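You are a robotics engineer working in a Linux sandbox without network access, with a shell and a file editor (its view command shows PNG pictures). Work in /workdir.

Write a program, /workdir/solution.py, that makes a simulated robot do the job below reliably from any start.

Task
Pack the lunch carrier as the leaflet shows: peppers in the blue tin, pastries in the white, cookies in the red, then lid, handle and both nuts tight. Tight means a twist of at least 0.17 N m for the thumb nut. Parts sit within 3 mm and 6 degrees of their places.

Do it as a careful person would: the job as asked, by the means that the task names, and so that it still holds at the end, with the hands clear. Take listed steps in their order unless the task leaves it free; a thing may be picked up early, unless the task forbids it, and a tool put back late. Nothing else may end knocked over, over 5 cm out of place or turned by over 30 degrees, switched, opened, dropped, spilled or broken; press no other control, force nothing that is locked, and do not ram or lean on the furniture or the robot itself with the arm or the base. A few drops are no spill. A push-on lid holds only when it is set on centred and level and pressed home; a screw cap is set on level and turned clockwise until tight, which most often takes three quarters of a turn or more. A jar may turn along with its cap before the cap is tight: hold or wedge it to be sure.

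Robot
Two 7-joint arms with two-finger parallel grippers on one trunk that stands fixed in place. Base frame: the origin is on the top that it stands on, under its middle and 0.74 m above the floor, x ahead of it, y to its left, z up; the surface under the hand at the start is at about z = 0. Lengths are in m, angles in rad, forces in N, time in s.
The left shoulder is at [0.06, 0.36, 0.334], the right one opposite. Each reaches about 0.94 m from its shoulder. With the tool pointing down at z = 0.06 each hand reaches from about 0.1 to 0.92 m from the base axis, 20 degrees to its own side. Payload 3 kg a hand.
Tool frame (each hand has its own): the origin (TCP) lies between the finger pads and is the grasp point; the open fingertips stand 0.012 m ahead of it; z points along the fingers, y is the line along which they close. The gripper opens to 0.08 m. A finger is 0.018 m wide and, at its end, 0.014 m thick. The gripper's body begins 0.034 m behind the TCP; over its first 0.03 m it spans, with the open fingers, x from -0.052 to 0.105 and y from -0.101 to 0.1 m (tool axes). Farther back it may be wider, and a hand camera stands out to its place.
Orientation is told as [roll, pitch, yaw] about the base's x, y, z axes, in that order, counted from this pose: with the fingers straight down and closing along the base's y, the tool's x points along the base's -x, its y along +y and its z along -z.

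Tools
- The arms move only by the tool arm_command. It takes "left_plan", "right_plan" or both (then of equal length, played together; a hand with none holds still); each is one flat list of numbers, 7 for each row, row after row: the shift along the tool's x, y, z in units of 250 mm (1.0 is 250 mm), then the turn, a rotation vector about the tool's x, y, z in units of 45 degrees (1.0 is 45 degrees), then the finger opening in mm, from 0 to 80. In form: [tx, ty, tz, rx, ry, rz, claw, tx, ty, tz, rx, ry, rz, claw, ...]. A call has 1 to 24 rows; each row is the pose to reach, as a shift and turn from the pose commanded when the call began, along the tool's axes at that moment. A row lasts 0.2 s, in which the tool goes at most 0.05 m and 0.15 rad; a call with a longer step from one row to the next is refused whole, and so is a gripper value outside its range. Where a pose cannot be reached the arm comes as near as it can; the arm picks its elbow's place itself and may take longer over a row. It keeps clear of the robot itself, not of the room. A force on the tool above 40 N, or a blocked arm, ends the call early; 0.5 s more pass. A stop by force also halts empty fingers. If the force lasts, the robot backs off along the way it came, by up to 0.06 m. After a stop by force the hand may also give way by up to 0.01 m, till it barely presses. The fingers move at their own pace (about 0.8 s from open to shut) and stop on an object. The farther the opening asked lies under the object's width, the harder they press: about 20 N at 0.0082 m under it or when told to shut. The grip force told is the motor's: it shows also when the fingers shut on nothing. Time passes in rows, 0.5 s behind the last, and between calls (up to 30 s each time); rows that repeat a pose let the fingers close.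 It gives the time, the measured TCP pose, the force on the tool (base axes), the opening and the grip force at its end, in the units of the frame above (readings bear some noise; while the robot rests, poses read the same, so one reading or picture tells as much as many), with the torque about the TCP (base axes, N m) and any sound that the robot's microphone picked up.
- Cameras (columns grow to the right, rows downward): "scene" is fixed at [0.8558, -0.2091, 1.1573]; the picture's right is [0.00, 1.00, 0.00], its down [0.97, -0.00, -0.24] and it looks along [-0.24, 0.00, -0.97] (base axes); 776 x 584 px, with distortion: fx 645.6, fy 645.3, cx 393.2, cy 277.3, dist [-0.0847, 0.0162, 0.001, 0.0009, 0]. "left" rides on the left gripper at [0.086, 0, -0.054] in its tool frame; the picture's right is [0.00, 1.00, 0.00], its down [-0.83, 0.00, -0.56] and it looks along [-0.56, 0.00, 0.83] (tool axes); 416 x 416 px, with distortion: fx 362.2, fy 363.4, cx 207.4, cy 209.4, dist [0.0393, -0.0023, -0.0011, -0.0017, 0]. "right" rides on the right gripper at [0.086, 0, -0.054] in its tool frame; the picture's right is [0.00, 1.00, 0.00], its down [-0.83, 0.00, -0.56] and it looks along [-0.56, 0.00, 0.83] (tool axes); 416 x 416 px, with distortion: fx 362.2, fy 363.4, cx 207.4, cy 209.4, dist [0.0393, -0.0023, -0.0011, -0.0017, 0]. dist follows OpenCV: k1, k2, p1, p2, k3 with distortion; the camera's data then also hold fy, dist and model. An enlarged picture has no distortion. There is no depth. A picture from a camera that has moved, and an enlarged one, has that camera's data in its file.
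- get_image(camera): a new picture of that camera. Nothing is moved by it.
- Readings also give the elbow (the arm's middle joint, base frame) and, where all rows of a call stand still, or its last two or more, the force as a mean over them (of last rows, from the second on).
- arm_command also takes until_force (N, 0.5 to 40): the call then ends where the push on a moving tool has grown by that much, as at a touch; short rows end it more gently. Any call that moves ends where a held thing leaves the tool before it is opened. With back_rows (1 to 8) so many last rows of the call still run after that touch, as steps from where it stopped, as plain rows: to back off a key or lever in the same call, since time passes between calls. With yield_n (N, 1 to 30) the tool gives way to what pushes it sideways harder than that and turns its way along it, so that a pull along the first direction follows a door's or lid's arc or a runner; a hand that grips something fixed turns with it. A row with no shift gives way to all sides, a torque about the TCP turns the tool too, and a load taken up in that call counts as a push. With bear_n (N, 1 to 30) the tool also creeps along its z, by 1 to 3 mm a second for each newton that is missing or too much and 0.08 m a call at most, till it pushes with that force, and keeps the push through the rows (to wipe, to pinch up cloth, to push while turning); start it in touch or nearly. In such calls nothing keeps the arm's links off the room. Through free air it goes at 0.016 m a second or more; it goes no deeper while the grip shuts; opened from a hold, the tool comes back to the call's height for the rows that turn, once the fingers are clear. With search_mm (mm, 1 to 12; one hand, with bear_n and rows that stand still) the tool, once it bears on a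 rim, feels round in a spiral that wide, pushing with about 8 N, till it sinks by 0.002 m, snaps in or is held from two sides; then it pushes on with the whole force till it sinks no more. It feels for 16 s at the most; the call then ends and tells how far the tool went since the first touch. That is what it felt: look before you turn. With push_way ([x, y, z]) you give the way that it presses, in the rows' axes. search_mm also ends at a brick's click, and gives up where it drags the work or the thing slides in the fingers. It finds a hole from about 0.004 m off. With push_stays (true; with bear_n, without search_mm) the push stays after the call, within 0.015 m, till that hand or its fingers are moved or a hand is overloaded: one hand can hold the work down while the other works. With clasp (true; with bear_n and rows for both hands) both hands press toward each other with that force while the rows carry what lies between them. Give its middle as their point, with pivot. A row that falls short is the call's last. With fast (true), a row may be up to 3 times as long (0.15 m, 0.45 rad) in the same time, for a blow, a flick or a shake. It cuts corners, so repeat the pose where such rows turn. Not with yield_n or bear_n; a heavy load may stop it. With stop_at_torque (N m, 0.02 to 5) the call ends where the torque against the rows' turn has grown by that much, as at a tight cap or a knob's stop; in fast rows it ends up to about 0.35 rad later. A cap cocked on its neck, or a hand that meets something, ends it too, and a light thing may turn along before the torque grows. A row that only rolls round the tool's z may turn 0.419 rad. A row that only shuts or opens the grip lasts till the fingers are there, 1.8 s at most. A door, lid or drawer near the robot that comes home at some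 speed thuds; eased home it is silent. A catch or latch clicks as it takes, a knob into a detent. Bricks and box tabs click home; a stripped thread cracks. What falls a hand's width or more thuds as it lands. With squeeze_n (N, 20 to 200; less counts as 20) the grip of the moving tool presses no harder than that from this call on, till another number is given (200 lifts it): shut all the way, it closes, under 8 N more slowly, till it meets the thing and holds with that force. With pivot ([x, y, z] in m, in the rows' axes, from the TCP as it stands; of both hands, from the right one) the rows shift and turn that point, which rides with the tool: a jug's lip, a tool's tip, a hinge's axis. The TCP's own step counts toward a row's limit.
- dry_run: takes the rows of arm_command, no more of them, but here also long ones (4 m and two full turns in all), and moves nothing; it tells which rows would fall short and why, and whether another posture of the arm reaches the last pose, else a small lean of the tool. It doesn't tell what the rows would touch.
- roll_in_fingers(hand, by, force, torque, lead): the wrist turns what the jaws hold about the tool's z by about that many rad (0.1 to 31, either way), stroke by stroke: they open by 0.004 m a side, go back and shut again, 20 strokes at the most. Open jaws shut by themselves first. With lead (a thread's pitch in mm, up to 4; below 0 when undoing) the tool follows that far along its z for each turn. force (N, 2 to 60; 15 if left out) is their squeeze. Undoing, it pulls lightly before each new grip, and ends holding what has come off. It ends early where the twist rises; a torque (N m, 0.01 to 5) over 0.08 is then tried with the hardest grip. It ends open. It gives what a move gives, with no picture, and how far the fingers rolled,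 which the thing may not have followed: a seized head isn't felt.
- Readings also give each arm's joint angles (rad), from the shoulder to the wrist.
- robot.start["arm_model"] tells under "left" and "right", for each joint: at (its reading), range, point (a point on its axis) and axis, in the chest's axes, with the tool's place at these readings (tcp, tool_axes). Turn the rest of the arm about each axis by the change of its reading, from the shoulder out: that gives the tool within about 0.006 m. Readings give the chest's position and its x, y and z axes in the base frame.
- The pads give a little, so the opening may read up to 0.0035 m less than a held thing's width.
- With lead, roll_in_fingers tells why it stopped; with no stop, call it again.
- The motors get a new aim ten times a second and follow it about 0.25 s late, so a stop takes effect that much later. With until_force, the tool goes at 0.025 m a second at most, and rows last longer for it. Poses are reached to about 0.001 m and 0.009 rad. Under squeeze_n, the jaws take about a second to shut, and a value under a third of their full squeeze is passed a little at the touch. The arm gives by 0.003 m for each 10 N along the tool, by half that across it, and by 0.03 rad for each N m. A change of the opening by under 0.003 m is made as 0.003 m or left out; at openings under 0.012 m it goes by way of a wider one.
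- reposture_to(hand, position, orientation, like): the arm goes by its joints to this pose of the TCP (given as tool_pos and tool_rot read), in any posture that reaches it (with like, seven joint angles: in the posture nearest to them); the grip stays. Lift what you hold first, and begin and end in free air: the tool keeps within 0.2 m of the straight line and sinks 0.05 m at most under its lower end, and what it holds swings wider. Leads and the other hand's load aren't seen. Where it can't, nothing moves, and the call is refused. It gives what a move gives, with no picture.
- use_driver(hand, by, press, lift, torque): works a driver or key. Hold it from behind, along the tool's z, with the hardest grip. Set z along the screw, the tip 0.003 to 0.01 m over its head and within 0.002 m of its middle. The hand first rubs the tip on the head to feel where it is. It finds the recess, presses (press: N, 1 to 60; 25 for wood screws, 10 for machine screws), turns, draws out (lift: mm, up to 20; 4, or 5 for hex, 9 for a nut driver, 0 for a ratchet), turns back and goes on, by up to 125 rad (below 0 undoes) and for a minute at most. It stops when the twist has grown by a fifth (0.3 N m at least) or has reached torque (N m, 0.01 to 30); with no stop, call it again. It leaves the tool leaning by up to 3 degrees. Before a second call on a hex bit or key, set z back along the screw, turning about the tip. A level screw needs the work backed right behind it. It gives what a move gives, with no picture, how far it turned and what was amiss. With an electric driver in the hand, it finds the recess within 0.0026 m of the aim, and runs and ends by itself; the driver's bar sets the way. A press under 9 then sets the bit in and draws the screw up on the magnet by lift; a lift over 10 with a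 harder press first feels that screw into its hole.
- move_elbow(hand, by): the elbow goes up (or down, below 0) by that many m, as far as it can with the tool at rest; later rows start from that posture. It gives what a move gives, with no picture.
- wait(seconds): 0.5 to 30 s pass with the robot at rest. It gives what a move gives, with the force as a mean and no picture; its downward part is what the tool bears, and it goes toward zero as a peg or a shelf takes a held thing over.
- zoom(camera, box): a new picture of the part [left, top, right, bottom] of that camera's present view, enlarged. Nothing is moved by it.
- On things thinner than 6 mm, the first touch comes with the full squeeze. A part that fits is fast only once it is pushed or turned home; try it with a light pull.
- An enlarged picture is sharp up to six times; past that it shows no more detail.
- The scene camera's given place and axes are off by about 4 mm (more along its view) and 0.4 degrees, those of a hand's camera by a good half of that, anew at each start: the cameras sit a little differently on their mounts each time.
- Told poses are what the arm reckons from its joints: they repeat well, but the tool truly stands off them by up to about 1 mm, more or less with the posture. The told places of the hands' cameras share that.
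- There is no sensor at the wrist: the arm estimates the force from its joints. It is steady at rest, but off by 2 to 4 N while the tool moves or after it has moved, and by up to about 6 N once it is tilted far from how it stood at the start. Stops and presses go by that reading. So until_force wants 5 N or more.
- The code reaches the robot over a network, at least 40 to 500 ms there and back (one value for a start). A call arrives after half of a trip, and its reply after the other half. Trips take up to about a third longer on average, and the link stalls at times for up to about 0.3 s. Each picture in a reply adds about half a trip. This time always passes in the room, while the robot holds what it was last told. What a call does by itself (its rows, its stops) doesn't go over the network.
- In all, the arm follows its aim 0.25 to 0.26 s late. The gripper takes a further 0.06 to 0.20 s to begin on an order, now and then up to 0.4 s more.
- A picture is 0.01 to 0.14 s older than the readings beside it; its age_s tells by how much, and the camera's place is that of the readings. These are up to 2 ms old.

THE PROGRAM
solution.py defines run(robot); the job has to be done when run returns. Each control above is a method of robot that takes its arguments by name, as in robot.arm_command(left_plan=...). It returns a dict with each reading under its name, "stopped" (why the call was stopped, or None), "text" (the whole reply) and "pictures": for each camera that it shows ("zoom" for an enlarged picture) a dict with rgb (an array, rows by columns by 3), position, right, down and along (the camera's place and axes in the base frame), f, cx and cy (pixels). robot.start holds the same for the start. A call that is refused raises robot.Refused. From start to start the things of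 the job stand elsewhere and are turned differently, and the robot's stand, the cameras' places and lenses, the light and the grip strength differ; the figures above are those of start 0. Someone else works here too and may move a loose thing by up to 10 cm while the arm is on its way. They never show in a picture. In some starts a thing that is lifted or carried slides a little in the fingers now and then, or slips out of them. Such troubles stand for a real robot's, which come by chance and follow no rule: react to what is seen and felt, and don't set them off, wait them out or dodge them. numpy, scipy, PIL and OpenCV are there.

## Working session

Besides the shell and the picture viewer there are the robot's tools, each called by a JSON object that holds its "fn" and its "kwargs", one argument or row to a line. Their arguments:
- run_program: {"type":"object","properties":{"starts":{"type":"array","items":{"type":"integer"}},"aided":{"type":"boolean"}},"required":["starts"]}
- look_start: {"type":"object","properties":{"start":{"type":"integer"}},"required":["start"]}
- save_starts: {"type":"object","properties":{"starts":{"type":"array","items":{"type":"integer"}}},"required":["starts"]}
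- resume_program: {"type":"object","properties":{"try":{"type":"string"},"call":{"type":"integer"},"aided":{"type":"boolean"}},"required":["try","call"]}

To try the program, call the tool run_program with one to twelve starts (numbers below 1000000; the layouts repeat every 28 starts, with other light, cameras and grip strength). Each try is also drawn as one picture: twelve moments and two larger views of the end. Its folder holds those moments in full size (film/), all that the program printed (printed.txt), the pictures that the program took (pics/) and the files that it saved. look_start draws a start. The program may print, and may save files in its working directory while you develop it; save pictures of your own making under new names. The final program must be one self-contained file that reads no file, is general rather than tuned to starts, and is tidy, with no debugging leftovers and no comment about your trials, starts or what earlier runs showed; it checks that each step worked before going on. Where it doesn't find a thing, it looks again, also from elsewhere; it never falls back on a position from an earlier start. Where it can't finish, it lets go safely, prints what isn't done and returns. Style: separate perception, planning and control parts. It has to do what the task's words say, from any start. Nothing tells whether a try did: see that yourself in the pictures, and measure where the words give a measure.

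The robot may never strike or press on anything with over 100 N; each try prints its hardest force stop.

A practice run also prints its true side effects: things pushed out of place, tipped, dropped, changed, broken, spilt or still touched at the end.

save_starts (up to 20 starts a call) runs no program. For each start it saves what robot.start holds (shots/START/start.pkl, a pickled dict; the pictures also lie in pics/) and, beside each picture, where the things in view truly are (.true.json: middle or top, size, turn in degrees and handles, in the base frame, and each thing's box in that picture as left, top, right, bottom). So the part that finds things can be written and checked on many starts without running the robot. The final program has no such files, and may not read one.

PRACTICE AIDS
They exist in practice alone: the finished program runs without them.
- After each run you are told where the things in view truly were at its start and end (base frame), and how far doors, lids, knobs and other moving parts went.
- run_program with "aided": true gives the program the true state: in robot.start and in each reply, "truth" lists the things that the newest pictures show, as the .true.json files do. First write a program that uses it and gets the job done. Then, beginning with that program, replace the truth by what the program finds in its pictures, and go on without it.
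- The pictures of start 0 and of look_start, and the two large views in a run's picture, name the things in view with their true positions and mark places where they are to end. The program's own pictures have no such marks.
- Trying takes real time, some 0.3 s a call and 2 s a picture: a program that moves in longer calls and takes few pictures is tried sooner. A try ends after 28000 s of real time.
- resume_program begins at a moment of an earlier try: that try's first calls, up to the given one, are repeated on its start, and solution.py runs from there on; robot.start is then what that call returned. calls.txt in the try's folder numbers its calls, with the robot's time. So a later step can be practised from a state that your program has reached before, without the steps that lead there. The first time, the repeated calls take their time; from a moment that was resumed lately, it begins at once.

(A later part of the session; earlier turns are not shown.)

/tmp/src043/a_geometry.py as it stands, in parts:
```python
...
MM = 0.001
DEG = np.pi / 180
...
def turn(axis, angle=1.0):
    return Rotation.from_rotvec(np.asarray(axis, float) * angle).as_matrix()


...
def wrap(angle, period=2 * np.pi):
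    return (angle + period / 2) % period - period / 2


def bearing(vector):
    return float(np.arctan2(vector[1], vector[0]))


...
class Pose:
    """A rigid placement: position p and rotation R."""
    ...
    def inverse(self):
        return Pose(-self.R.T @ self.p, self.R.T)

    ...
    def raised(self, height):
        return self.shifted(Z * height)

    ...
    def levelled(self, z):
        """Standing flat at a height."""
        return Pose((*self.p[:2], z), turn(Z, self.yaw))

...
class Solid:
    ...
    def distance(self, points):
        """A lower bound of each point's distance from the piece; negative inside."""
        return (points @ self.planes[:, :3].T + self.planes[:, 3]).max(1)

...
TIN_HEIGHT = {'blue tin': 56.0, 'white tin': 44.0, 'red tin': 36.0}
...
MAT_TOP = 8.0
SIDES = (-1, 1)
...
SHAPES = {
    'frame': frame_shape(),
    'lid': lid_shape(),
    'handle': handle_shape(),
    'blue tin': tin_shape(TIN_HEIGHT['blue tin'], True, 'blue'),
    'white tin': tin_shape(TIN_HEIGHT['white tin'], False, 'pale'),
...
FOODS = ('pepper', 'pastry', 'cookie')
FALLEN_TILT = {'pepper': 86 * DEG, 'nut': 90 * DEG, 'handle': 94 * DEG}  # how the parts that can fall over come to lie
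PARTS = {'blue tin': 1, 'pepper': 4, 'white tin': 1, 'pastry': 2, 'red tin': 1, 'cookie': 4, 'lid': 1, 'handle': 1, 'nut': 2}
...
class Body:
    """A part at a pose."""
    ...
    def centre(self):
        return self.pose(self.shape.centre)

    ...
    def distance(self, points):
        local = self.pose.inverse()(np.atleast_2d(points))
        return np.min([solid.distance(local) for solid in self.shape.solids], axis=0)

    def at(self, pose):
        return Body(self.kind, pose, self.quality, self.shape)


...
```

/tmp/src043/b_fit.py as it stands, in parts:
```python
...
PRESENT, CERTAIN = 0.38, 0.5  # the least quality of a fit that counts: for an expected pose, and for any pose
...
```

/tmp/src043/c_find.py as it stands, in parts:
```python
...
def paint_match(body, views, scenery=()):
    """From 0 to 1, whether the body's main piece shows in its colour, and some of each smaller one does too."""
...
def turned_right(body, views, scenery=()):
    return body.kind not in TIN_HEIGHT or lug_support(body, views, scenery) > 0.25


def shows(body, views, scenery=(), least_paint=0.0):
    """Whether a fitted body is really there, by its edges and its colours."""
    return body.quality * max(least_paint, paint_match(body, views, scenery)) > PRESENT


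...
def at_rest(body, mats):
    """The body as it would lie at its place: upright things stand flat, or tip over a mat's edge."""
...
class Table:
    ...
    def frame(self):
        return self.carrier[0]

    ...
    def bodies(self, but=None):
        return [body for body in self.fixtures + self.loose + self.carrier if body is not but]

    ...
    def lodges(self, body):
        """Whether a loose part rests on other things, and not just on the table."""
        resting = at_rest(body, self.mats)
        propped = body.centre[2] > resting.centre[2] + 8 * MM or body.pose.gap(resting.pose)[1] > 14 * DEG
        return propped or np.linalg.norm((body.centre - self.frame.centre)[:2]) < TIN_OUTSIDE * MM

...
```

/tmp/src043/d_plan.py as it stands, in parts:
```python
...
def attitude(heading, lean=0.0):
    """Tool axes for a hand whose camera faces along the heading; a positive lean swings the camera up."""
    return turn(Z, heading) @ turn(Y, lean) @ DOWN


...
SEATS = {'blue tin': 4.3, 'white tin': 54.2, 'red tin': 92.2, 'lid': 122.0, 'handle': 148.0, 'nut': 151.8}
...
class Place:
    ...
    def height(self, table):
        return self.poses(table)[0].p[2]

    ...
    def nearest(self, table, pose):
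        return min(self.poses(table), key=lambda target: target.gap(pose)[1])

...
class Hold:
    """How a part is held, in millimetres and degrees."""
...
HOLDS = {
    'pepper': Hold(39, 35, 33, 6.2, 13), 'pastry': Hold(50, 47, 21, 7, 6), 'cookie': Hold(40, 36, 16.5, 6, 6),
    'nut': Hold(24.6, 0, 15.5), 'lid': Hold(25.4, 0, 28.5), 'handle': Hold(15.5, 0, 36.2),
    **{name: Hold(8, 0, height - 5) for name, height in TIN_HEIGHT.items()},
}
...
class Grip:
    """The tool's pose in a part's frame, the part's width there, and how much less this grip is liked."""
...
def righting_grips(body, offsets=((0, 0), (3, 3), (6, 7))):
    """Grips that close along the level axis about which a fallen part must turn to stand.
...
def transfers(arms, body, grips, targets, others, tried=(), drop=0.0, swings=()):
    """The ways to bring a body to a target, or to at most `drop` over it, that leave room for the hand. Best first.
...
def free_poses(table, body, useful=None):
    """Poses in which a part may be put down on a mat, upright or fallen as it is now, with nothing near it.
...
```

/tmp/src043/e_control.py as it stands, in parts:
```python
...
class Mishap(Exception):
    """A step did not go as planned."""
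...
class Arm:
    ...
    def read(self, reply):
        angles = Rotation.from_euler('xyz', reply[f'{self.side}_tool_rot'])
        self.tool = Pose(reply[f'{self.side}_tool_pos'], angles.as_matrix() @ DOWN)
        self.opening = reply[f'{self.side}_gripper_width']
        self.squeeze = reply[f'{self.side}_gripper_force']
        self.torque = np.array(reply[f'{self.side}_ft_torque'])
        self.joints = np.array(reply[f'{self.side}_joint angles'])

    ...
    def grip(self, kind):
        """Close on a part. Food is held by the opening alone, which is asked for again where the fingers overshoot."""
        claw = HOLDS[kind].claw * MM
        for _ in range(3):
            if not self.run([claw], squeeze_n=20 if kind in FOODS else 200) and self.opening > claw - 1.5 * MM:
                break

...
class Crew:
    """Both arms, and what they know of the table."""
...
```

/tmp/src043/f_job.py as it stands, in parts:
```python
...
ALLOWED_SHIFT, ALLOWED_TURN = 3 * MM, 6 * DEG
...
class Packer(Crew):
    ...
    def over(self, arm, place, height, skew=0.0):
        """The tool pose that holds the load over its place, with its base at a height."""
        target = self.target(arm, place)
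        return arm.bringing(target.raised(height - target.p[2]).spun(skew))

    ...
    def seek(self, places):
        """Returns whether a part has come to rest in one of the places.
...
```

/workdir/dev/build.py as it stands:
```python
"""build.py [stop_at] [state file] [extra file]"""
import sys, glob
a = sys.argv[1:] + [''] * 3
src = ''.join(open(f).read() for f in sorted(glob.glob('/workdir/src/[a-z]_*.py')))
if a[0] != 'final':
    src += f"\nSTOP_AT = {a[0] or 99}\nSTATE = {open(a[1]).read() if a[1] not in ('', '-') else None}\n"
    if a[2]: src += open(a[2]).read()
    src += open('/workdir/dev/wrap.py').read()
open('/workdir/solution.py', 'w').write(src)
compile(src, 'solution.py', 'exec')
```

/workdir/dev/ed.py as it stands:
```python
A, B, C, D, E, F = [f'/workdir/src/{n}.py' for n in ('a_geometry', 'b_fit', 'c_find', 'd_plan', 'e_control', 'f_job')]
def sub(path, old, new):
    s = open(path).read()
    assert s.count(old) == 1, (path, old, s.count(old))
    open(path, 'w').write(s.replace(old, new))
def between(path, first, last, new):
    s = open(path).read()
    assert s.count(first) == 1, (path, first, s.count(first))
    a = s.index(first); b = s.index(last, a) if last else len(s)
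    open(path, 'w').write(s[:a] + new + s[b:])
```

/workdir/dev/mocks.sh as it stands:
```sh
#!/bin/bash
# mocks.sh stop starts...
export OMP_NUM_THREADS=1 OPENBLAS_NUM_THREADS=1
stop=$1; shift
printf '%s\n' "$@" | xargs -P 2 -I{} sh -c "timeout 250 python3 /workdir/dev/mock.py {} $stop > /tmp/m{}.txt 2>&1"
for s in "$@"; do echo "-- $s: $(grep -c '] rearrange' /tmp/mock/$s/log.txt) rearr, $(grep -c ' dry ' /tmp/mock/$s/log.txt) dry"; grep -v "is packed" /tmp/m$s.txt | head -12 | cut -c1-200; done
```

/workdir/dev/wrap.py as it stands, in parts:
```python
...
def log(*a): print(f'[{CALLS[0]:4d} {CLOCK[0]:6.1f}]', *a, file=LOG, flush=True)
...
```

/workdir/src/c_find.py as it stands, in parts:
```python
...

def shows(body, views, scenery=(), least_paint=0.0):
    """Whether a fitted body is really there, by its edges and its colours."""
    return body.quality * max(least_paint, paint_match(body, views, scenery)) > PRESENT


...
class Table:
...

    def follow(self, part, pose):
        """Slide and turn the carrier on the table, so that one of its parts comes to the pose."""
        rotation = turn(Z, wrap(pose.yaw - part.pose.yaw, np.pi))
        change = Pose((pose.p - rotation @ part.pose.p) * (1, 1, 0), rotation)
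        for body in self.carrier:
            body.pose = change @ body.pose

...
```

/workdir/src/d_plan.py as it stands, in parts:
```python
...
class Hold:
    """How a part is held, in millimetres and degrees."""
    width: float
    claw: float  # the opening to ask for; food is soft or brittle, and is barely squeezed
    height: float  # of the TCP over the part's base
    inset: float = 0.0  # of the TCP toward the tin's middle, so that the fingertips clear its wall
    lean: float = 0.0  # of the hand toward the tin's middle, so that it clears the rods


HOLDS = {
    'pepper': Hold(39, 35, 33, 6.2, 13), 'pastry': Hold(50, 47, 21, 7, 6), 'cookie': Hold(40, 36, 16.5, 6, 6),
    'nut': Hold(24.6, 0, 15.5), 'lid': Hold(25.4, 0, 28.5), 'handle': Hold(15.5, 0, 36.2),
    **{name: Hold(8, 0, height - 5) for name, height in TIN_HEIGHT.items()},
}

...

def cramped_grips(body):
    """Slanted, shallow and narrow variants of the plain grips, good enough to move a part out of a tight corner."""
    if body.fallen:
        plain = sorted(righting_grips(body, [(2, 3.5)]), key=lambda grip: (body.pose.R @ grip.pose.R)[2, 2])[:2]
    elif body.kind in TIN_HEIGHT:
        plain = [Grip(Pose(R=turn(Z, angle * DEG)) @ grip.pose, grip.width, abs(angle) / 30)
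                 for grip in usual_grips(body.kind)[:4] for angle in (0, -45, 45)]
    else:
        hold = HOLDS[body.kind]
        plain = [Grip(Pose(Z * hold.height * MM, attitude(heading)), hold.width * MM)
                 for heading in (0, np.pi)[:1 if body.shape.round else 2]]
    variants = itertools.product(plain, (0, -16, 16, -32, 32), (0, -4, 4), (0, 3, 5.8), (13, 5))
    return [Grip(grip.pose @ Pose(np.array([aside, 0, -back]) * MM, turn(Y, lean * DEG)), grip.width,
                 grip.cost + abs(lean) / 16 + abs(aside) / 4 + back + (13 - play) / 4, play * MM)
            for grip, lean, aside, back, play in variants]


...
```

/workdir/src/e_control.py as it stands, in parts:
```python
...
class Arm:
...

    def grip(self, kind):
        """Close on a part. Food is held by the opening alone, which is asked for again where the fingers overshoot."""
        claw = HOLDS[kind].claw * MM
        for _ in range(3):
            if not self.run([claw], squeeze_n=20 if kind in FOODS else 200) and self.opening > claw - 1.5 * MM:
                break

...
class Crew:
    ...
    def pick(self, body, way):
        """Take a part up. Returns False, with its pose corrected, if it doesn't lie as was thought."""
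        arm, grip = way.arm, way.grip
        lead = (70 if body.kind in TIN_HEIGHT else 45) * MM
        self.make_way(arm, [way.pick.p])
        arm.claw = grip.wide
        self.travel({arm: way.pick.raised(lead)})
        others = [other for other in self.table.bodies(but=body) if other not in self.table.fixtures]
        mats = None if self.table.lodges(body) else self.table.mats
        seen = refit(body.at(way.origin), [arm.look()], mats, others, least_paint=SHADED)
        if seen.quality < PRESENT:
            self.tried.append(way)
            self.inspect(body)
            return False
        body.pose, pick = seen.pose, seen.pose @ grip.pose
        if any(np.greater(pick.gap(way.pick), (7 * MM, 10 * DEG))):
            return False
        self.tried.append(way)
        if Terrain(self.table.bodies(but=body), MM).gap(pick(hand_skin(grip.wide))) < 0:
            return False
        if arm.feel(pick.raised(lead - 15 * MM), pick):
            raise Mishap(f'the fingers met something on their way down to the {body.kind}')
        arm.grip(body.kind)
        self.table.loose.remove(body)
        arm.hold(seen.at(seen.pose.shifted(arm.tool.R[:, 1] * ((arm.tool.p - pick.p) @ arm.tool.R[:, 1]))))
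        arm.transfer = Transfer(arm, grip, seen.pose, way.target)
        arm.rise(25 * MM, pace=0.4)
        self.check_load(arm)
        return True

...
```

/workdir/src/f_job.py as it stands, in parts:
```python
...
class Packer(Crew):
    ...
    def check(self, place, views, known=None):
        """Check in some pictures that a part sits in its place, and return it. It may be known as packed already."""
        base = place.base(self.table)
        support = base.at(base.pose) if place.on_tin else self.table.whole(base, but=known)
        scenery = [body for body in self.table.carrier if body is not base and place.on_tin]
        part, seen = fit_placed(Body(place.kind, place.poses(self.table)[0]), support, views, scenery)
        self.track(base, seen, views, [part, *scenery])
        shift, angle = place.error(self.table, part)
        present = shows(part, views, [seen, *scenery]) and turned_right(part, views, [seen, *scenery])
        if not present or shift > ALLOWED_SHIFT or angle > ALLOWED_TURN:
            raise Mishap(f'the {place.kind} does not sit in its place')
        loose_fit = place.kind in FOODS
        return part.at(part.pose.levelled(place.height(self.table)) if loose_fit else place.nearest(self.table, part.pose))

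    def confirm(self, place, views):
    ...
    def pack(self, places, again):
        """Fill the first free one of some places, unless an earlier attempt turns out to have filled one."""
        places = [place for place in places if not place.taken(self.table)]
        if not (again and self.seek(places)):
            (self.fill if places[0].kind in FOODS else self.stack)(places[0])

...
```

```bash
cd /workdir && for f in runs/0[34]*_start*/log.txt; do grep -H "fit_placed | lid" $f | sed -E 's/^runs\/([^/]*)\/log.txt:.*(fit[0-9]+) fit_placed \| lid p=\[([^]]*)\].*tilt=([0-9.]+) q=([0-9.]+) d=\[([^]]*)\].*red tin.*q=([0-9.]+).*paint ([0-9.]+).*/\1 \2 tilt \4 q \5 d \6 tinq \7 paint \8/'; done | tail -n 70
```

```text
035_start69 fit074 tilt 0.3 q 0.85 d  0.44  0.01 -0.19 tinq 0.67 paint 1.00
035_start70 fit092 tilt 0.5 q 0.79 d  0.37 -0.25 -0.61 tinq 0.68 paint 1.00
035_start71 fit075 tilt 0.7 q 0.86 d  1.04  0.51 -0.13 tinq 0.70 paint 1.00
035_start73 fit075 tilt 0.5 q 0.75 d  0.47  0.16 -0.32 tinq 0.64 paint 1.00
035_start76 fit093 tilt 0.5 q 0.83 d  1.09  0.37 -0.33 tinq 0.72 paint 1.00
035_start81 fit076 tilt 0.3 q 0.84 d -0.62 -0.   -0.49 tinq 0.67 paint 1.00
035_start82 fit080 tilt 0.4 q 0.77 d  0.35  0.69 -0.46 tinq 0.66 paint 1.00
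035_start83 fit078 tilt 0.4 q 0.77 d -0.16 -0.2  -0.3  tinq 0.70 paint 1.00
035_start85 fit086 tilt 0.5 q 0.79 d  0.62  0.81 -0.21 tinq 0.68 paint 1.00
035_start86 fit091 tilt 0.3 q 0.75 d  1.31 -0.63 -0.33 tinq 0.64 paint 1.00
035_start93 fit073 tilt 0.8 q 0.83 d  0.77  0.58 -0.44 tinq 0.71 paint 1.00
037_start100 fit090 tilt 0.6 q 0.85 d -0.81  0.32 -0.22 tinq 0.69 paint 1.00
037_start103 fit087 tilt 0.7 q 0.78 d  0.17  0.94 -0.65 tinq 0.63 paint 1.00
037_start105 fit117 tilt 0.3 q 0.81 d  0.8   0.39 -0.36 tinq 0.64 paint 1.00
037_start106 fit083 tilt 0.1 q 0.77 d  0.02 -0.68 -0.49 tinq 0.71 paint 1.00
037_start107 fit110 tilt 0.3 q 0.87 d -0.29 -0.   -0.38 tinq 0.74 paint 1.00
037_start108 fit102 tilt 0.6 q 0.80 d  0.64 -0.44 -0.57 tinq 0.66 paint 1.00
037_start112 fit119 tilt 0.7 q 0.84 d  0.41  0.78 -0.36 tinq 0.65 paint 1.00
037_start90 fit125 tilt 0.6 q 0.79 d  2.2   0.11 -0.43 tinq 0.68 paint 1.00
037_start95 fit096 tilt 0.7 q 0.86 d -0.44  0.89 -0.4  tinq 0.71 paint 1.00
043_start113 fit096 tilt 0.6 q 0.79 d -0.34  0.68 -0.53 tinq 0.67 paint 1.00
043_start115 fit112 tilt 0.5 q 0.74 d  1.08  0.21 -0.49 tinq 0.69 paint 1.00
043_start117 fit089 tilt 0.9 q 0.87 d  0.48  0.83 -0.44 tinq 0.70 paint 1.00
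043_start118 fit083 tilt 0.7 q 0.79 d  0.58  0.55 -0.32 tinq 0.68 paint 1.00
043_start123 fit088 tilt 1.0 q 0.57 d  0.36 -0.97 -2.39 tinq 0.78 paint 0.68
043_start125 fit088 tilt 0.5 q 0.86 d  0.93 -0.4  -0.31 tinq 0.67 paint 1.00
043_start126 fit090 tilt 0.7 q 0.78 d  0.41  0.23 -0.44 tinq 0.64 paint 1.00
043_start128 fit094 tilt 0.4 q 0.79 d -0.42  0.09 -0.39 tinq 0.67 paint 1.00
043_start134 fit083 tilt 0.4 q 0.87 d  0.84 -0.52 -0.52 tinq 0.74 paint 1.00
043_start135 fit085 tilt 0.4 q 0.85 d  0.54  0.71 -0.41 tinq 0.72 paint 1.00
043_start139 fit089 tilt 0.4 q 0.79 d  0.32  0.11 -0.21 tinq 0.70 paint 1.00
```

```bash
cd /workdir && cat > /tmp/conf.py <<'EOF'
import re, glob, collections, numpy as np
rows = collections.defaultdict(list)
for f in sorted(glob.glob('runs/0[34]*_start*/log.txt')):
    run = f.split('/')[1]
    if int(run[:3]) < 35: continue
    L = open(f).read().splitlines()
    for i, l in enumerate(L):
        m = re.search(r'\] confirm (\w+( tin)?) $', l)
        if not m: continue
        fits = []
        j = i + 1
        while j < len(L) and 'fit_placed' in L[j]:
            q = float(re.search(r'q=([\d.]+)', L[j]).group(1)); p = float(re.search(r'paint ([\d.]+)', L[j]).group(1)); fits.append((q, p, re.search(r'fit\d+', L[j]).group(0))); j += 1
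        if not fits or j >= len(L): continue
        ok = 'confirm ->' in L[j]
        q, p, n = fits[-1] if len(fits) > 1 and fits[-1][0] > 0.8 * fits[0][0] else fits[0]
        k = i - 1
        while 'confirm' in L[k] or 'fit_placed' in L[k] or ' arm ' in L[k] or 'elbow' in L[k]: k -= 1
        rows[m.group(1)].append((q * p, q, p, ok, run, n, 'seek' in L[k]))
for kind, r in rows.items():
    good = sorted(x for x in r if x[3]); bad = sorted((x for x in r if not x[3]), reverse=True)
    print(kind, len(good), 'ok; lowest:', [(round(x[0], 2), x[1], x[2], x[4], x[5], x[6]) for x in good[:5]])
    print('    rejected', len(bad), 'highest:', [(round(x[0], 2), x[1], x[2], x[4], x[5], x[6]) for x in bad[:5]])
EOF
python3 /tmp/conf.py; python3 dev/food2.py 043 | tail -n 20; python3 dev/gerr.py 043 | tail -n 20; grep -H "leant\|MISHAP" runs/043_*/log.txt | grep -v start119 | cut -c1-150 | grep -v "in confirm" | head -40
```

```text
blue tin 36 ok; lowest: [(0.66, 0.66, 1.0, '043_start115', 'fit022', False), (0.68, 0.68, 1.0, '037_start103', 'fit007', False), (0.69, 0.69, 1.0, '035_start86', 'fit007', False), (0.69, 0.69, 1.0, '037_start108', 'fit007', False), (0.69, 0.69, 1.0, '043_start118', 'fit007', False)]
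    rejected 3 highest: [(0.64, 0.64, 1.0, '043_start115', 'fit007', True), (0.33, 0.33, 1.0, '043_start115', 'fit013', True), (0.0, 0.22, 0.0, '043_start125', 'fit006', True)]
pepper 139 ok; lowest: [(0.4, 0.64, 0.62, '037_start105', 'fit013', False), (0.43, 0.7, 0.61, '035_start81', 'fit012', False), (0.48, 0.74, 0.65, '035_start71', 'fit014', False), (0.61, 0.65, 0.94, '037_start112', 'fit019', False), (0.62, 0.62, 1.0, '035_start85', 'fit028', False)]
    rejected 36 highest: [(0.78, 0.78, 1.0, '037_start102', 'fit039', True), (0.78, 0.78, 1.0, '035_start78', 'fit033', True), (0.77, 0.77, 1.0, '035_start78', 'fit044', True), (0.76, 0.76, 1.0, '037_start102', 'fit054', True), (0.76, 0.76, 1.0, '037_start102', 'fit049', True)]
white tin 33 ok; lowest: [(0.61, 0.61, 1.0, '043_start115', 'fit059', False), (0.64, 0.64, 1.0, '043_start118', 'fit036', False), (0.65, 0.65, 1.0, '037_start90', 'fit036', False), (0.66, 0.66, 1.0, '035_start85', 'fit044', False), (0.67, 0.67, 1.0, '035_start73', 'fit033', False)]
    rejected 2 highest: [(0.58, 0.58, 1.0, '035_start82', 'fit035', False), (0.05, 0.18, 0.3, '043_start115', 'fit054', True)]
pastry 64 ok; lowest: [(0.57, 0.57, 1.0, '037_start107', 'fit052', False), (0.58, 0.58, 1.0, '037_start95', 'fit054', False), (0.59, 0.59, 1.0, '037_start112', 'fit085', False), (0.61, 0.61, 1.0, '037_start90', 'fit079', False), (0.64, 0.64, 1.0, '037_start106', 'fit042', False)]
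    rejected 48 highest: [(0.76, 0.76, 1.0, '037_start112', 'fit051', False), (0.74, 0.74, 1.0, '037_start87', 'fit056', True), (0.74, 0.74, 1.0, '037_start87', 'fit054', False), (0.72, 0.72, 1.0, '037_start87', 'fit077', True), (0.72, 0.72, 1.0, '037_start87', 'fit072', True)]
red tin 32 ok; lowest: [(0.66, 0.66, 1.0, '035_start86', 'fit066', False), (0.67, 0.67, 1.0, '037_start90', 'fit084', False), (0.68, 0.68, 1.0, '035_start82', 'fit055', False), (0.69, 0.69, 1.0, '037_start103', 'fit058', False), (0.69, 0.69, 1.0, '043_start113', 'fit067', False)]
    rejected 5 highest: [(0.0, 0.25, 0.0, '035_start82', 'fit050', True), (0.0, 0.24, 0.0, '037_start95', 'fit060', True), (0.0, 0.21, 0.0, '035_start86', 'fit060', True), (0.0, 0.2, 0.0, '037_start98', 'fit079', True), (0.0, 0.2, 0.0, '037_start108', 'fit067', True)]
cookie 126 ok; lowest: [(0.42, 0.42, 1.0, '037_start107', 'fit080', True), (0.57, 0.89, 0.64, '037_start106', 'fit060', False), (0.6, 0.6, 1.0, '037_start105', 'fit098', False), (0.64, 0.83, 0.77, '043_start118', 'fit078', False), (0.68, 0.68, 1.0, '037_start105', 'fit081', False)]
    rejected 31 highest: [(0.43, 0.43, 1.0, '037_start107', 'fit070', True), (0.03, 0.29, 0.09, '037_start90', 'fit112', True), (0.0, 0.32, 0.0, '037_start98', 'fit124', True), (0.0, 0.32, 0.0, '037_start105', 'fit090', True), (0.0, 0.31, 0.0, '037_start98', 'fit096', True)]
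lid 31 ok; lowest: [(0.39, 0.57, 0.68, '043_start123', 'fit088', True), (0.74, 0.74, 1.0, '043_start115', 'fit112', False), (0.75, 0.75, 1.0, '035_start73', 'fit075', False), (0.75, 0.75, 1.0, '035_start86', 'fit091', False), (0.77, 0.77, 1.0, '035_start82', 'fit080', False)]
    rejected 0 highest: []
handle 30 ok; lowest: [(0.58, 0.58, 1.0, '037_start90', 'fit130', False), (0.59, 0.59, 1.0, '037_start108', 'fit107', False), (0.6, 0.6, 1.0, '035_start70', 'fit097', False), (0.61, 0.61, 1.0, '043_start115', 'fit117', False), (0.62, 0.62, 1.0, '035_start73', 'fit080', False)]
    rejected 8 highest: [(0.44, 0.44, 1.0, '043_start123', 'fit118', True), (0.43, 0.43, 1.0, '043_start123', 'fit134', True), (0.43, 0.43, 1.0, '043_start123', 'fit102', True), (0.42, 0.42, 1.0, '043_start123', 'fit110', True), (0.42, 0.42, 1.0, '043_start123', 'fit094', True)]
nut 60 ok; lowest: [(0.67, 0.67, 1.0, '035_start83', 'fit093', False), (0.7, 0.7, 1.0, '037_start90', 'fit135', False), (0.71, 0.71, 1.0, '035_start70', 'fit112', False), (0.71, 0.71, 1.0, '043_start115', 'fit127', False), (0.72, 0.72, 1.0, '037_start108', 'fit117', False)]
    rejected 2 highest: [(0.07, 0.23, 0.29, '035_start70', 'fit101', True), (0.01, 0.21, 0.06, '035_start70', 'fit102', True)]
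pepper -9 8 24 pre [-0.16  0.06]+-[0.38 0.39] own-pre [ 0.17 -0.14]+-[0.8  0.55] own [ 0.02 -0.07]+-[0.78 0.57] true [-0.06 -0.07]+-[0.58 0.67]
pepper 8 40 23 pre [-0.09  0.13]+-[0.42 0.32] own-pre [0.32 0.15]+-[0.56 0.49] own [0.22 0.28]+-[0.47 0.44] true [0.02 0.38]+-[0.68 0.53]
pastry -9 8 4 pre [0.12 0.08]+-[0.32 0.28] own-pre [-0.04 -0.28]+-[0.6 0.8] own [ 0.08 -0.21]+-[0.33 0.53] true [-0.44 -0.27]+-[0.48 0.17]
pastry 8 40 18 pre [-0.09 -0.14]+-[0.49 0.6 ] own-pre [0.4  0.22]+-[0.76 0.89] own [0.31 0.08]+-[0.41 0.56] true [-0.35 -0.02]+-[0.66 0.63]
cookie -9 8 22 pre [0.13 0.13]+-[0.46 0.26] own-pre [0.28 0.05]+-[0.46 0.39] own [0.41 0.18]+-[0.34 0.39] true [0.48 0.11]+-[0.56 0.68]
cookie 8 40 22 pre [0.3  0.03]+-[0.42 0.32] own-pre [ 0.25 -0.14]+-[0.47 0.32] own [ 0.55 -0.11]+-[0.53 0.49] true [ 0.68 -0.02]+-[0.67 0.62]
pepper low  55 90 5 [ 0.07 -0.15] [0.8  0.31] [1.5 0.7]
   camera inward 18 [-0.54  0.07] [0.58 0.53]
   camera outward 76 [ 0.58 -0.1 ] [0.59 0.57]
pastry high -55 -25 3 [ 0.95 -0.22] [0.25 0.47] [1.3 0.8]
pastry high 25 55 7 [ 1.29 -0.18] [0.81 0.5 ] [2.4 1.2]
pastry high 55 90 11 [1.29 0.13] [1.08 0.63] [3.3 1. ]
pastry low  -55 -25 4 [ 0.58 -0.02] [0.54 0.62] [1.4 1.1]
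pastry low  25 55 7 [ 0.96 -0.08] [0.5  0.61] [2.  1.3]
pastry low  55 90 11 [0.37 0.03] [0.68 0.39] [1.4 0.9]
   camera inward 0 nan nan
   camera outward 44 [ 0.92 -0.03] [0.86 0.56]
cookie high -55 -25 22 [0.09 0.06] [0.58 0.6 ] [1.2 2. ]
cookie high 25 55 18 [-0.34 -0.13] [0.44 0.37] [1.3 0.6]
cookie high 55 90 4 [-0.64 -0.08] [0.46 0.14] [1.4 0.3]
cookie low  -55 -25 22 [-0.35  0.05] [0.47 0.54] [1.7 1.8]
cookie low  25 55 18 [-0.17 -0.1 ] [0.59 0.43] [1.1 1. ]
cookie low  55 90 4 [-0.4 -0.3] [0.26 0.3 ] [0.8 0.8]
   camera inward 12 [-0.04  0.4 ] [0.5  0.69]
   camera outward 76 [-0.25 -0.11] [0.55 0.42]
[('pepper', np.True_, -32, np.float64(2.4), np.float64(0.2), '043_start115', 'fit037'), ('pepper', np.False_, 33, np.float64(0.3), np.float64(2.0), '043_start117', 'fit011'), ('pepper', np.True_, -24, np.float64(1.4), np.float64(-1.9), '043_start117', 'fit016'), ('pepper', np.True_, -31, np.float64(1.8), np.float64(-0.9), '043_start118', 'fit022'), ('pepper', np.True_, -38, np.float64(2.0), np.float64(0.2), '043_start126', 'fit027'), ('cookie', np.True_, -35, np.float64(-0.0), np.float64(2.0), '043_start139', 'fit062'), ('cookie', np.False_, -34, np.float64(-0.8), np.float64(1.8), '043_start139', 'fit063')]
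runs/043_start115/log.txt:[  36   87.9] MISHAP in stack the blue tin is not in the fingers
runs/043_start115/log.txt:[  77  165.8] MISHAP in pick the blue tin is not in the fingers
runs/043_start115/log.txt:[ 255  490.3] MISHAP in stack the white tin is not in the fingers
runs/043_start115/log.txt:[ 305  584.2] MISHAP in pick the pastry is not in the fingers
runs/043_start123/log.txt:[ 345  599.8] MISHAP in stack the lid is not in the fingers
runs/043_start123/log.txt:[ 433  934.1] MISHAP in inspect the handle is not where it was seen
runs/043_start123/log.txt:[ 483 1212.1] MISHAP in inspect the handle is not where it was seen
runs/043_start123/log.txt:[ 534 1485.8] MISHAP in inspect the handle is not where it was seen
runs/043_start123/log.txt:[ 586 1757.2] MISHAP in inspect the handle is not where it was seen
runs/043_start123/log.txt:[ 637 2009.6] MISHAP in inspect the handle is not where it was seen
runs/043_start123/log.txt:[ 687 2248.4] MISHAP in inspect the handle is not where it was seen
runs/043_start125/log.txt:[  34   88.9] MISHAP in pick the blue tin is not in the fingers
runs/043_start128/log.txt:[ 219  396.6] MISHAP in pick the pastry is not in the fingers/workdir/dev/gerr.py:29: RuntimeWarning: Mean of empty slice.
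  S=np.array([r[3:5] for r in rows if r[0]==k and r[5]==flip]); print('   camera inward' if flip else '   camera outward',len(S),S.mean(0).round(2),S.std(0).round(2))
numpy/_core/_methods.py:144: RuntimeWarning: invalid value encountered in scalar divide
  ret = ret.dtype.type(ret / rcount)
numpy/_core/_methods.py:222: RuntimeWarning: Degrees of freedom <= 0 for slice
  ret = _var(a, axis=axis, dtype=dtype, out=out, ddof=ddof,
numpy/_core/_methods.py:180: RuntimeWarning: invalid value encountered in divide
  arrmean = um.true_divide(arrmean, div, out=arrmean,
numpy/_core/_methods.py:214: RuntimeWarning: invalid value encountered in scalar divide
  ret = ret.dtype.type(ret / rcount)
```

```bash
cd /workdir && python3 - <<'EOF'
import json,glob
f=sorted(glob.glob('shots/20/pics/*scene*.true.json'))[0]
d=json.load(open(f))
for t in (d if isinstance(d,list) else d.get('things',d)):
    if isinstance(t,dict) and ('pepper' in t['name'] or 'nut' in t['name']): print(t)
EOF
grep -n "HOLDS\|\.claw" src/*.py | cut -c1-170; cat dev/x9.py | head -60
```

```text
{'name': 'stuffed pepper', 'centre': [0.637, -0.069, 0.029], 'size': [0.04, 0.04, 0.041], 'yaw': 119.0, 'tilt': 0, 'foot_top_z': [0.008, 0.049], 'box': [484, 291, 507, 318]}
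{'name': 'stuffed pepper', 'centre': [0.633, 0.048, 0.029], 'size': [0.04, 0.04, 0.041], 'yaw': 87.0, 'tilt': 0, 'foot_top_z': [0.008, 0.049], 'box': [527, 266, 550, 291]}
{'name': 'stuffed pepper', 'centre': [0.564, 0.218, 0.029], 'size': [0.04, 0.04, 0.041], 'yaw': 67.0, 'tilt': 0, 'foot_top_z': [0.008, 0.049], 'box': [555, 221, 576, 244]}
{'name': 'stuffed pepper', 'centre': [0.645, 0.237, 0.029], 'size': [0.04, 0.04, 0.041], 'yaw': -72.0, 'tilt': 0, 'foot_top_z': [0.008, 0.049], 'box': [593, 234, 615, 257]}
src/d_plan.py:171:HOLDS = {
src/d_plan.py:199:    hold = HOLDS[kind]
src/d_plan.py:220:    height, width = (24, 72) if body.kind == 'handle' else (HOLDS[body.kind].height * 0.73, HOLDS[body.kind].width)
src/d_plan.py:237:        hold = HOLDS[body.kind]
src/e_control.py:12:OFF_NUT = (HOLDS['nut'].width + 6) * MM  # the opening at which the fingers pass round a nut
src/e_control.py:41:        self.aim, self.claw = self.tool, self.opening  # what the arm and the fingers were last told
src/e_control.py:58:        return self.squeeze > 1.5 and self.opening > self.claw + 0.5 * MM
src/e_control.py:80:        points = [tool(hand_skin(max(self.opening, self.claw))), self.posture(tool).skin]
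src/e_control.py:94:        rows, back, pose, claw, spin = [], self.aim.inverse(), self.aim, self.claw, np.zeros(3)
src/e_control.py:160:        claw = HOLDS[kind].claw * MM
src/e_control.py:252:        arm.aim, arm.claw = arm.aim @ Pose(last[:3] * 0.25, turn(last[3:6], 45 * DEG)), last[6] * MM
src/e_control.py:423:        arm.claw = grip.wide
src/f_job.py:138:        arm.claw = way.grip.wide

# ---------------------------------------------------------------- saboteur: drops parts on their way to the carrier
SCRIPTS = {  # kind -> distances (mm) from the goal at which it is dropped, one per carry
 0.5391: dict(skip=('pepper',), drops={'white tin': [40], 'pastry': [30, 100], 'cookie': [20, 60, 100], 'handle': [60], 'nut': [40]}),
 0.5621: dict(skip=('pastry',), drops={'blue tin': [20], 'pepper': [15, 45, 90], 'red tin': [110], 'cookie': [35], 'lid': [30], 'nut': [90]}),
 0.5206: dict(skip=('pepper', 'pastry'), drops={'white tin': [0], 'red tin': [0], 'cookie': [0, 10, 80], 'lid': [0], 'handle': [0, 120], 'nut': [0]}),
}
SCRIPT = dict(skip=(), drops={})
_advance = Crew.advance
def advance(self, goals):
    for arm, goal in goals.items():
        backs = SCRIPT['drops'].get(arm.load and arm.load.kind)
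        if backs and np.linalg.norm((goal.p - self.table.frame.centre)[:2]) < 0.1 and goal.p[2] > 0.17:
            route = transit(arm, goal, Terrain(self.table.bodies(), 15 * MM))
            if len(route) > 23: arm.run(route[:6]); return
            back = backs.pop(0); route = route + [route[-1]] * 2
            k = int(np.argmin([abs(np.linalg.norm((p.p - goal.p)[:2]) - back * MM) for p in route]))
            k += back == 0
            rows, claw = arm.plan(route[:k + 2]), arm.claw
            for row in rows[k:]: row[6] = min(80, arm.opening / MM + 12)
            r = self.robot.arm_command(**{f'{arm.side}_plan': np.ravel(rows).tolist()})
            arm.read(r); arm.aim, arm.claw = arm.tool, rows[-1][6] * MM
            arm.run([claw])
            log('DROP', arm.load.kind, back, arm.carried.centre / MM)
            self.check_load(arm)
    return _advance(self, goals)
Crew.advance = advance
_steps2, _run2 = Packer.steps, run
def steps(self): return [s for s in _steps2(self) if s[0].split()[-1] not in SCRIPT['skip']]
Packer.steps = _steps = steps
def run(robot):
    key = min(SCRIPTS, key=lambda k: abs(k - robot.start['left_tool_pos'][0]))
    if abs(key - robot.start['left_tool_pos'][0]) < 2e-4: SCRIPT.update(SCRIPTS[key])
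    _run2(robot)
```

```bash
cd /workdir && cat > /tmp/cover.py <<'EOF'
"""coverage of grips for a part that lies near the carrier"""
import sys, pickle, glob
src = ''.join(open(f).read() for f in sorted(glob.glob(sys.argv[1] + '/[a-z]_*.py')))
exec(compile(src, 'all', 'exec'))
class R: start = pickle.load(open('/workdir/shots/20/start.pkl', 'rb'))
crew = Crew(R); crew.left.aim = crew.left.tool = crew.left.parking
rng = np.random.default_rng(1)
kind, lying, N = sys.argv[2], int(sys.argv[3]), int(sys.argv[4])
bad = []; n = 0
while n < N:
    s = rng.integers(28); DET = pickle.load(open(f'/workdir/v/det{s}.pkl', 'rb'))
    t = crew.table
    for k, v in DET.items(): setattr(t, k, [Body(x[0], Pose(x[1], x[2]), 0.8) for x in v])
    order = ['blue tin', 'white tin', 'red tin'][:{'pepper': 1, 'pastry': 2}.get(kind, 3)]
    t.loose = [b for b in t.loose if b.kind not in order and b.kind != 'pepper' and b.kind != kind]
    for k in order: t.carrier.append(Body(k, t.frame.pose.raised(SEATS[k] * MM)))
    a, r, yaw = rng.uniform(0, 2 * np.pi), rng.uniform(70, 130) * MM, rng.uniform(0, 2 * np.pi)
    Rm = turn(Z, yaw) @ (turn(Y, FALLEN_TILT[kind]) if lying else np.eye(3))
    c = t.frame.pose.p + r * np.array([np.cos(a), np.sin(a), 0])
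    body = at_rest(Body(kind, Pose(c - Rm @ SHAPES[kind].centre, Rm)), t.mats)
    if min(o.distance(body.skin).min() for o in t.loose + t.carrier) < 0.3 * MM: continue
    n += 1; t.loose.append(body); others = t.bodies(but=body)
    spots = free_poses(t, body)[::6]
    upright = [Pose((*p.p[:2], MAT_TOP * MM), turn(Z, p.yaw)) for p in spots]
    ok = lying and transfers(crew.arms, body, righting_grips(body), upright[:4], others)
    ok = ok or transfers(crew.arms, body, cramped_grips(body), free_poses(t, body)[:12:2] if lying else upright[:2], others)
    if not ok:
        loc = t.frame.pose.inverse()
        bad.append(1); print('  none', s, (loc(body.centre) / MM).round(), 'r', round(r / MM), 'axis vs radial', round(wrap(yaw - a, np.pi) / DEG), 'tilt', round(body.pose.tilt / DEG), flush=True)
print(kind, lying, len(bad), 'of', N)
EOF
python3 - <<'EOF'
import sys; sys.path.insert(0,'dev')
from ed import *
sub(D, """    width: float
    claw: float  # the opening to ask for; food is soft or brittle, and is barely squeezed
    height: float  # of the TCP over the part's base
""", """    width: float
    height: float  # of the TCP over the part's base
    squeeze: float = np.inf  # how much less than the width to ask of the fingers; food is soft or brittle
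""")
sub(D, """    'pepper': Hold(39, 35, 33, 6.2, 13), 'pastry': Hold(50, 47, 21, 7, 6), 'cookie': Hold(40, 36, 16.5, 6, 6),
    'nut': Hold(24.6, 0, 15.5), 'lid': Hold(25.4, 0, 28.5), 'handle': Hold(15.5, 0, 36.2),
    **{name: Hold(8, 0, height - 5) for name, height in TIN_HEIGHT.items()},
""", """    'pepper': Hold(39, 33, 4, 6.2, 13), 'pastry': Hold(50, 21, 3, 7, 6), 'cookie': Hold(40, 16.5, 4, 6, 6),
    'nut': Hold(24.6, 15.5), 'lid': Hold(25.4, 28.5), 'handle': Hold(15.5, 36.2),
    **{name: Hold(8, height - 5) for name, height in TIN_HEIGHT.items()},
""")
sub(D, '''def cramped_grips(body):
''', '''def end_grips(body):
    """Grips that close on the two ends of a round part that has fallen over."""
    away = turn(Z, bearing(body.pose.R.T @ Z))
    point, length = body.shape.centre + away @ X * 3.5 * MM, 2 * body.shape.centre[2]
    return [Grip(Pose(point, away @ turn(Y, np.pi / 2) @ attitude(side * np.pi / 2)), length, 4.0) for side in SIDES]


def cramped_grips(body):
''')
sub(D, """key=lambda grip: (body.pose.R @ grip.pose.R)[2, 2])[:2]
""", """key=lambda grip: (body.pose.R @ grip.pose.R)[2, 2])[:2]
        plain += end_grips(body) if body.shape.round else []
""")
sub(E, """    def grip(self, kind):
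""", """    def grip(self, kind, width):
""")
sub(E, "claw = HOLDS[kind].claw * MM", "claw = max(0.0, width - HOLDS[kind].squeeze * MM)")
sub(E, "arm.grip(body.kind)", "arm.grip(body.kind, grip.width)")
sub(C, '''def shows(body, views, scenery=(), least_paint=0.0):
    """Whether a fitted body is really there, by its edges and its colours."""
    return body.quality * max(least_paint, paint_match(body, views, scenery)) > PRESENT
''', '''def shows(body, views, scenery=(), least_paint=0.0, least=PRESENT):
    """Whether a fitted body is really there, by its edges and its colours."""
    return body.quality * max(least_paint, paint_match(body, views, scenery)) > least
''')
sub(C, '''    def follow(self, part, pose):
''', '''    def accounts_for(self, kind):
        """Whether each part of a kind is either packed or clearly seen on the table."""
        lying = [body for body in self.loose if body.quality > CERTAIN and not self.lodges(body)]
        return sum(body.kind == kind for body in lying + self.carrier) >= PARTS[kind]

    def follow(self, part, pose):
''')
sub(F, """        present = shows(part, views, [seen, *scenery]) and turned_right(part, views, [seen, *scenery])
        if not present or shift > ALLOWED_SHIFT or angle > ALLOWED_TURN:
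            raise Mishap(f'the {place.kind} does not sit in its place')
        loose_fit = place.kind in FOODS
        return part.at(part.pose.levelled(place.height(self.table)) if loose_fit else place.nearest(self.table, part.pose))
""", """        food, around = place.kind in FOODS, [seen, *scenery]
        present = shows(part, views, around, least=PRESENT if food else CERTAIN) and turned_right(part, views, around)
        if not present or shift > ALLOWED_SHIFT or angle > ALLOWED_TURN:
            raise Mishap(f'the {place.kind} does not sit in its place')
        return part.at(part.pose.levelled(place.height(self.table)) if food else place.nearest(self.table, part.pose))
""")
sub(F, """        if not (again and self.seek(places)):
""", """        if not (again and not self.table.accounts_for(places[0].kind) and self.seek(places)):
""")
EOF
export OMP_NUM_THREADS=1 OPENBLAS_NUM_THREADS=1; (timeout 500 python3 /tmp/cover.py /tmp/src043 pepper 1 100 > /tmp/c1.txt 2>&1 &) ; timeout 500 python3 /tmp/cover.py src pepper 1 100 > /tmp/c2.txt 2>&1; sleep 3; tail -n 1 /tmp/c1.txt; cat /tmp/c2.txt
```

```text
pepper 1 44 of 100
  none 7 [-58.  65.  19.] r 87 axis vs radial -43 tilt 86
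  none 7 [73. 37. 19.] r 82 axis vs radial -17 tilt 86
  none 7 [ 80. -52.  19.] r 95 axis vs radial -76 tilt 86
  none 4 [81. 32. 19.] r 87 axis vs radial 40 tilt 86
  none 2 [-102.   30.   19.] r 107 axis vs radial 2 tilt 86
  none 18 [71. 36. 19.] r 80 axis vs radial 76 tilt 86
  none 27 [101.   8.  19.] r 101 axis vs radial -5 tilt 86
  none 25 [108.   0.  19.] r 108 axis vs radial -21 tilt 86
  none 18 [-84.  66.  19.] r 107 axis vs radial -49 tilt 86
  none 27 [87. 35. 19.] r 94 axis vs radial -69 tilt 86
  none 15 [75. 58. 19.] r 95 axis vs radial -50 tilt 86
pepper 1 11 of 100
```

```bash
cd /workdir && export OMP_NUM_THREADS=1 OPENBLAS_NUM_THREADS=1; (for k in cookie pastry; do timeout 250 python3 /tmp/cover.py src $k 0 60; done > /tmp/c1.txt 2>&1 &) ; (timeout 180 python3 /tmp/cover.py src nut 0 60; timeout 180 python3 /tmp/cover.py src pepper 0 60;  timeout 180 python3 /tmp/cover.py src nut 1 40) > /tmp/c2.txt 2>&1; sleep 3; cat /tmp/c1.txt; cat /tmp/c2.txt
```

```text
  none 14 [79. 53. 11.] r 95 axis vs radial 6 tilt 0
  none 11 [-23.  87.  11.] r 90 axis vs radial -90 tilt 0
  none 3 [24. 74. 11.] r 78 axis vs radial -18 tilt 0
  none 1 [  5. 129.  11.] r 129 axis vs radial -8 tilt 0
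  none 11 [-23.  87.  11.] r 90 axis vs radial -90 tilt 0
  none 7 [63. 35.  6.] r 72 axis vs radial 73 tilt 0
  none 11 [-23.  87.   6.] r 90 axis vs radial -90 tilt 0
  none 3 [24. 74.  6.] r 78 axis vs radial -18 tilt 0
  none 1 [  5. 129.   6.] r 129 axis vs radial -8 tilt 0
  none 22 [  5. -81.   6.] r 81 axis vs radial -79 tilt 0
  none 14 [79. 53. 12.] r 95 axis vs radial 6 tilt 90
  none 7 [63. 35. 12.] r 72 axis vs radial 73 tilt 90
  none 11 [-23.  87.  12.] r 90 axis vs radial -90 tilt 90
  none 3 [24. 74. 12.] r 78 axis vs radial -18 tilt 90
  none 8 [28. 81. 20.] r 86 axis vs radial 17 tilt 90
  none 1 [  5. 129.  12.] r 129 axis vs radial -8 tilt 90
  none 16 [  6. 115.  12.] r 115 axis vs radial 49 tilt 90
  none 23 [-13.  69.  12.] r 70 axis vs radial -46 tilt 90
  none 7 [-58.  65.  12.] r 87 axis vs radial -43 tilt 90
  none 4 [-67.  24.  12.] r 71 axis vs radial 30 tilt 90
  none 23 [-65.  60.  12.] r 89 axis vs radial -66 tilt 90
  none 20 [40. 58. 12.] r 70 axis vs radial -48 tilt 90
  none 5 [30. 70. 12.] r 76 axis vs radial 76 tilt 90
  none 7 [73. 37. 12.] r 82 axis vs radial -17 tilt 90
  none 9 [ 2. 85. 12.] r 85 axis vs radial -61 tilt 90
  none 7 [ 80. -52.  12.] r 95 axis vs radial -76 tilt 90
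  none 12 [ 80. -54.  12.] r 97 axis vs radial 1 tilt 90
  none 4 [81. 32. 12.] r 87 axis vs radial 40 tilt 90
  none 15 [81. 19. 12.] r 83 axis vs radial 52 tilt 90
nut 1 19 of 40
```

```bash
cd /workdir && bash dev/mocks.sh 99 7 22 && python3 dev/build.py 99 && rm -rf /tmp/src044 && cp -r src /tmp/src044
```

```text
-- 7: 0 rearr, 0 dry
[603 674] end
start 7 cpu 33 {'elbow': 7.0, 'hinge': 0.326, 'link': 0.044, 'hand': 1.0, 'repost': 0.0}
-- 22: 2 rearr, 0 dry
[644 737] end
start 22 cpu 59 {'elbow': 16.0, 'hinge': 0.842, 'link': 0.07, 'hand': 1.0, 'repost': 1.0}
```

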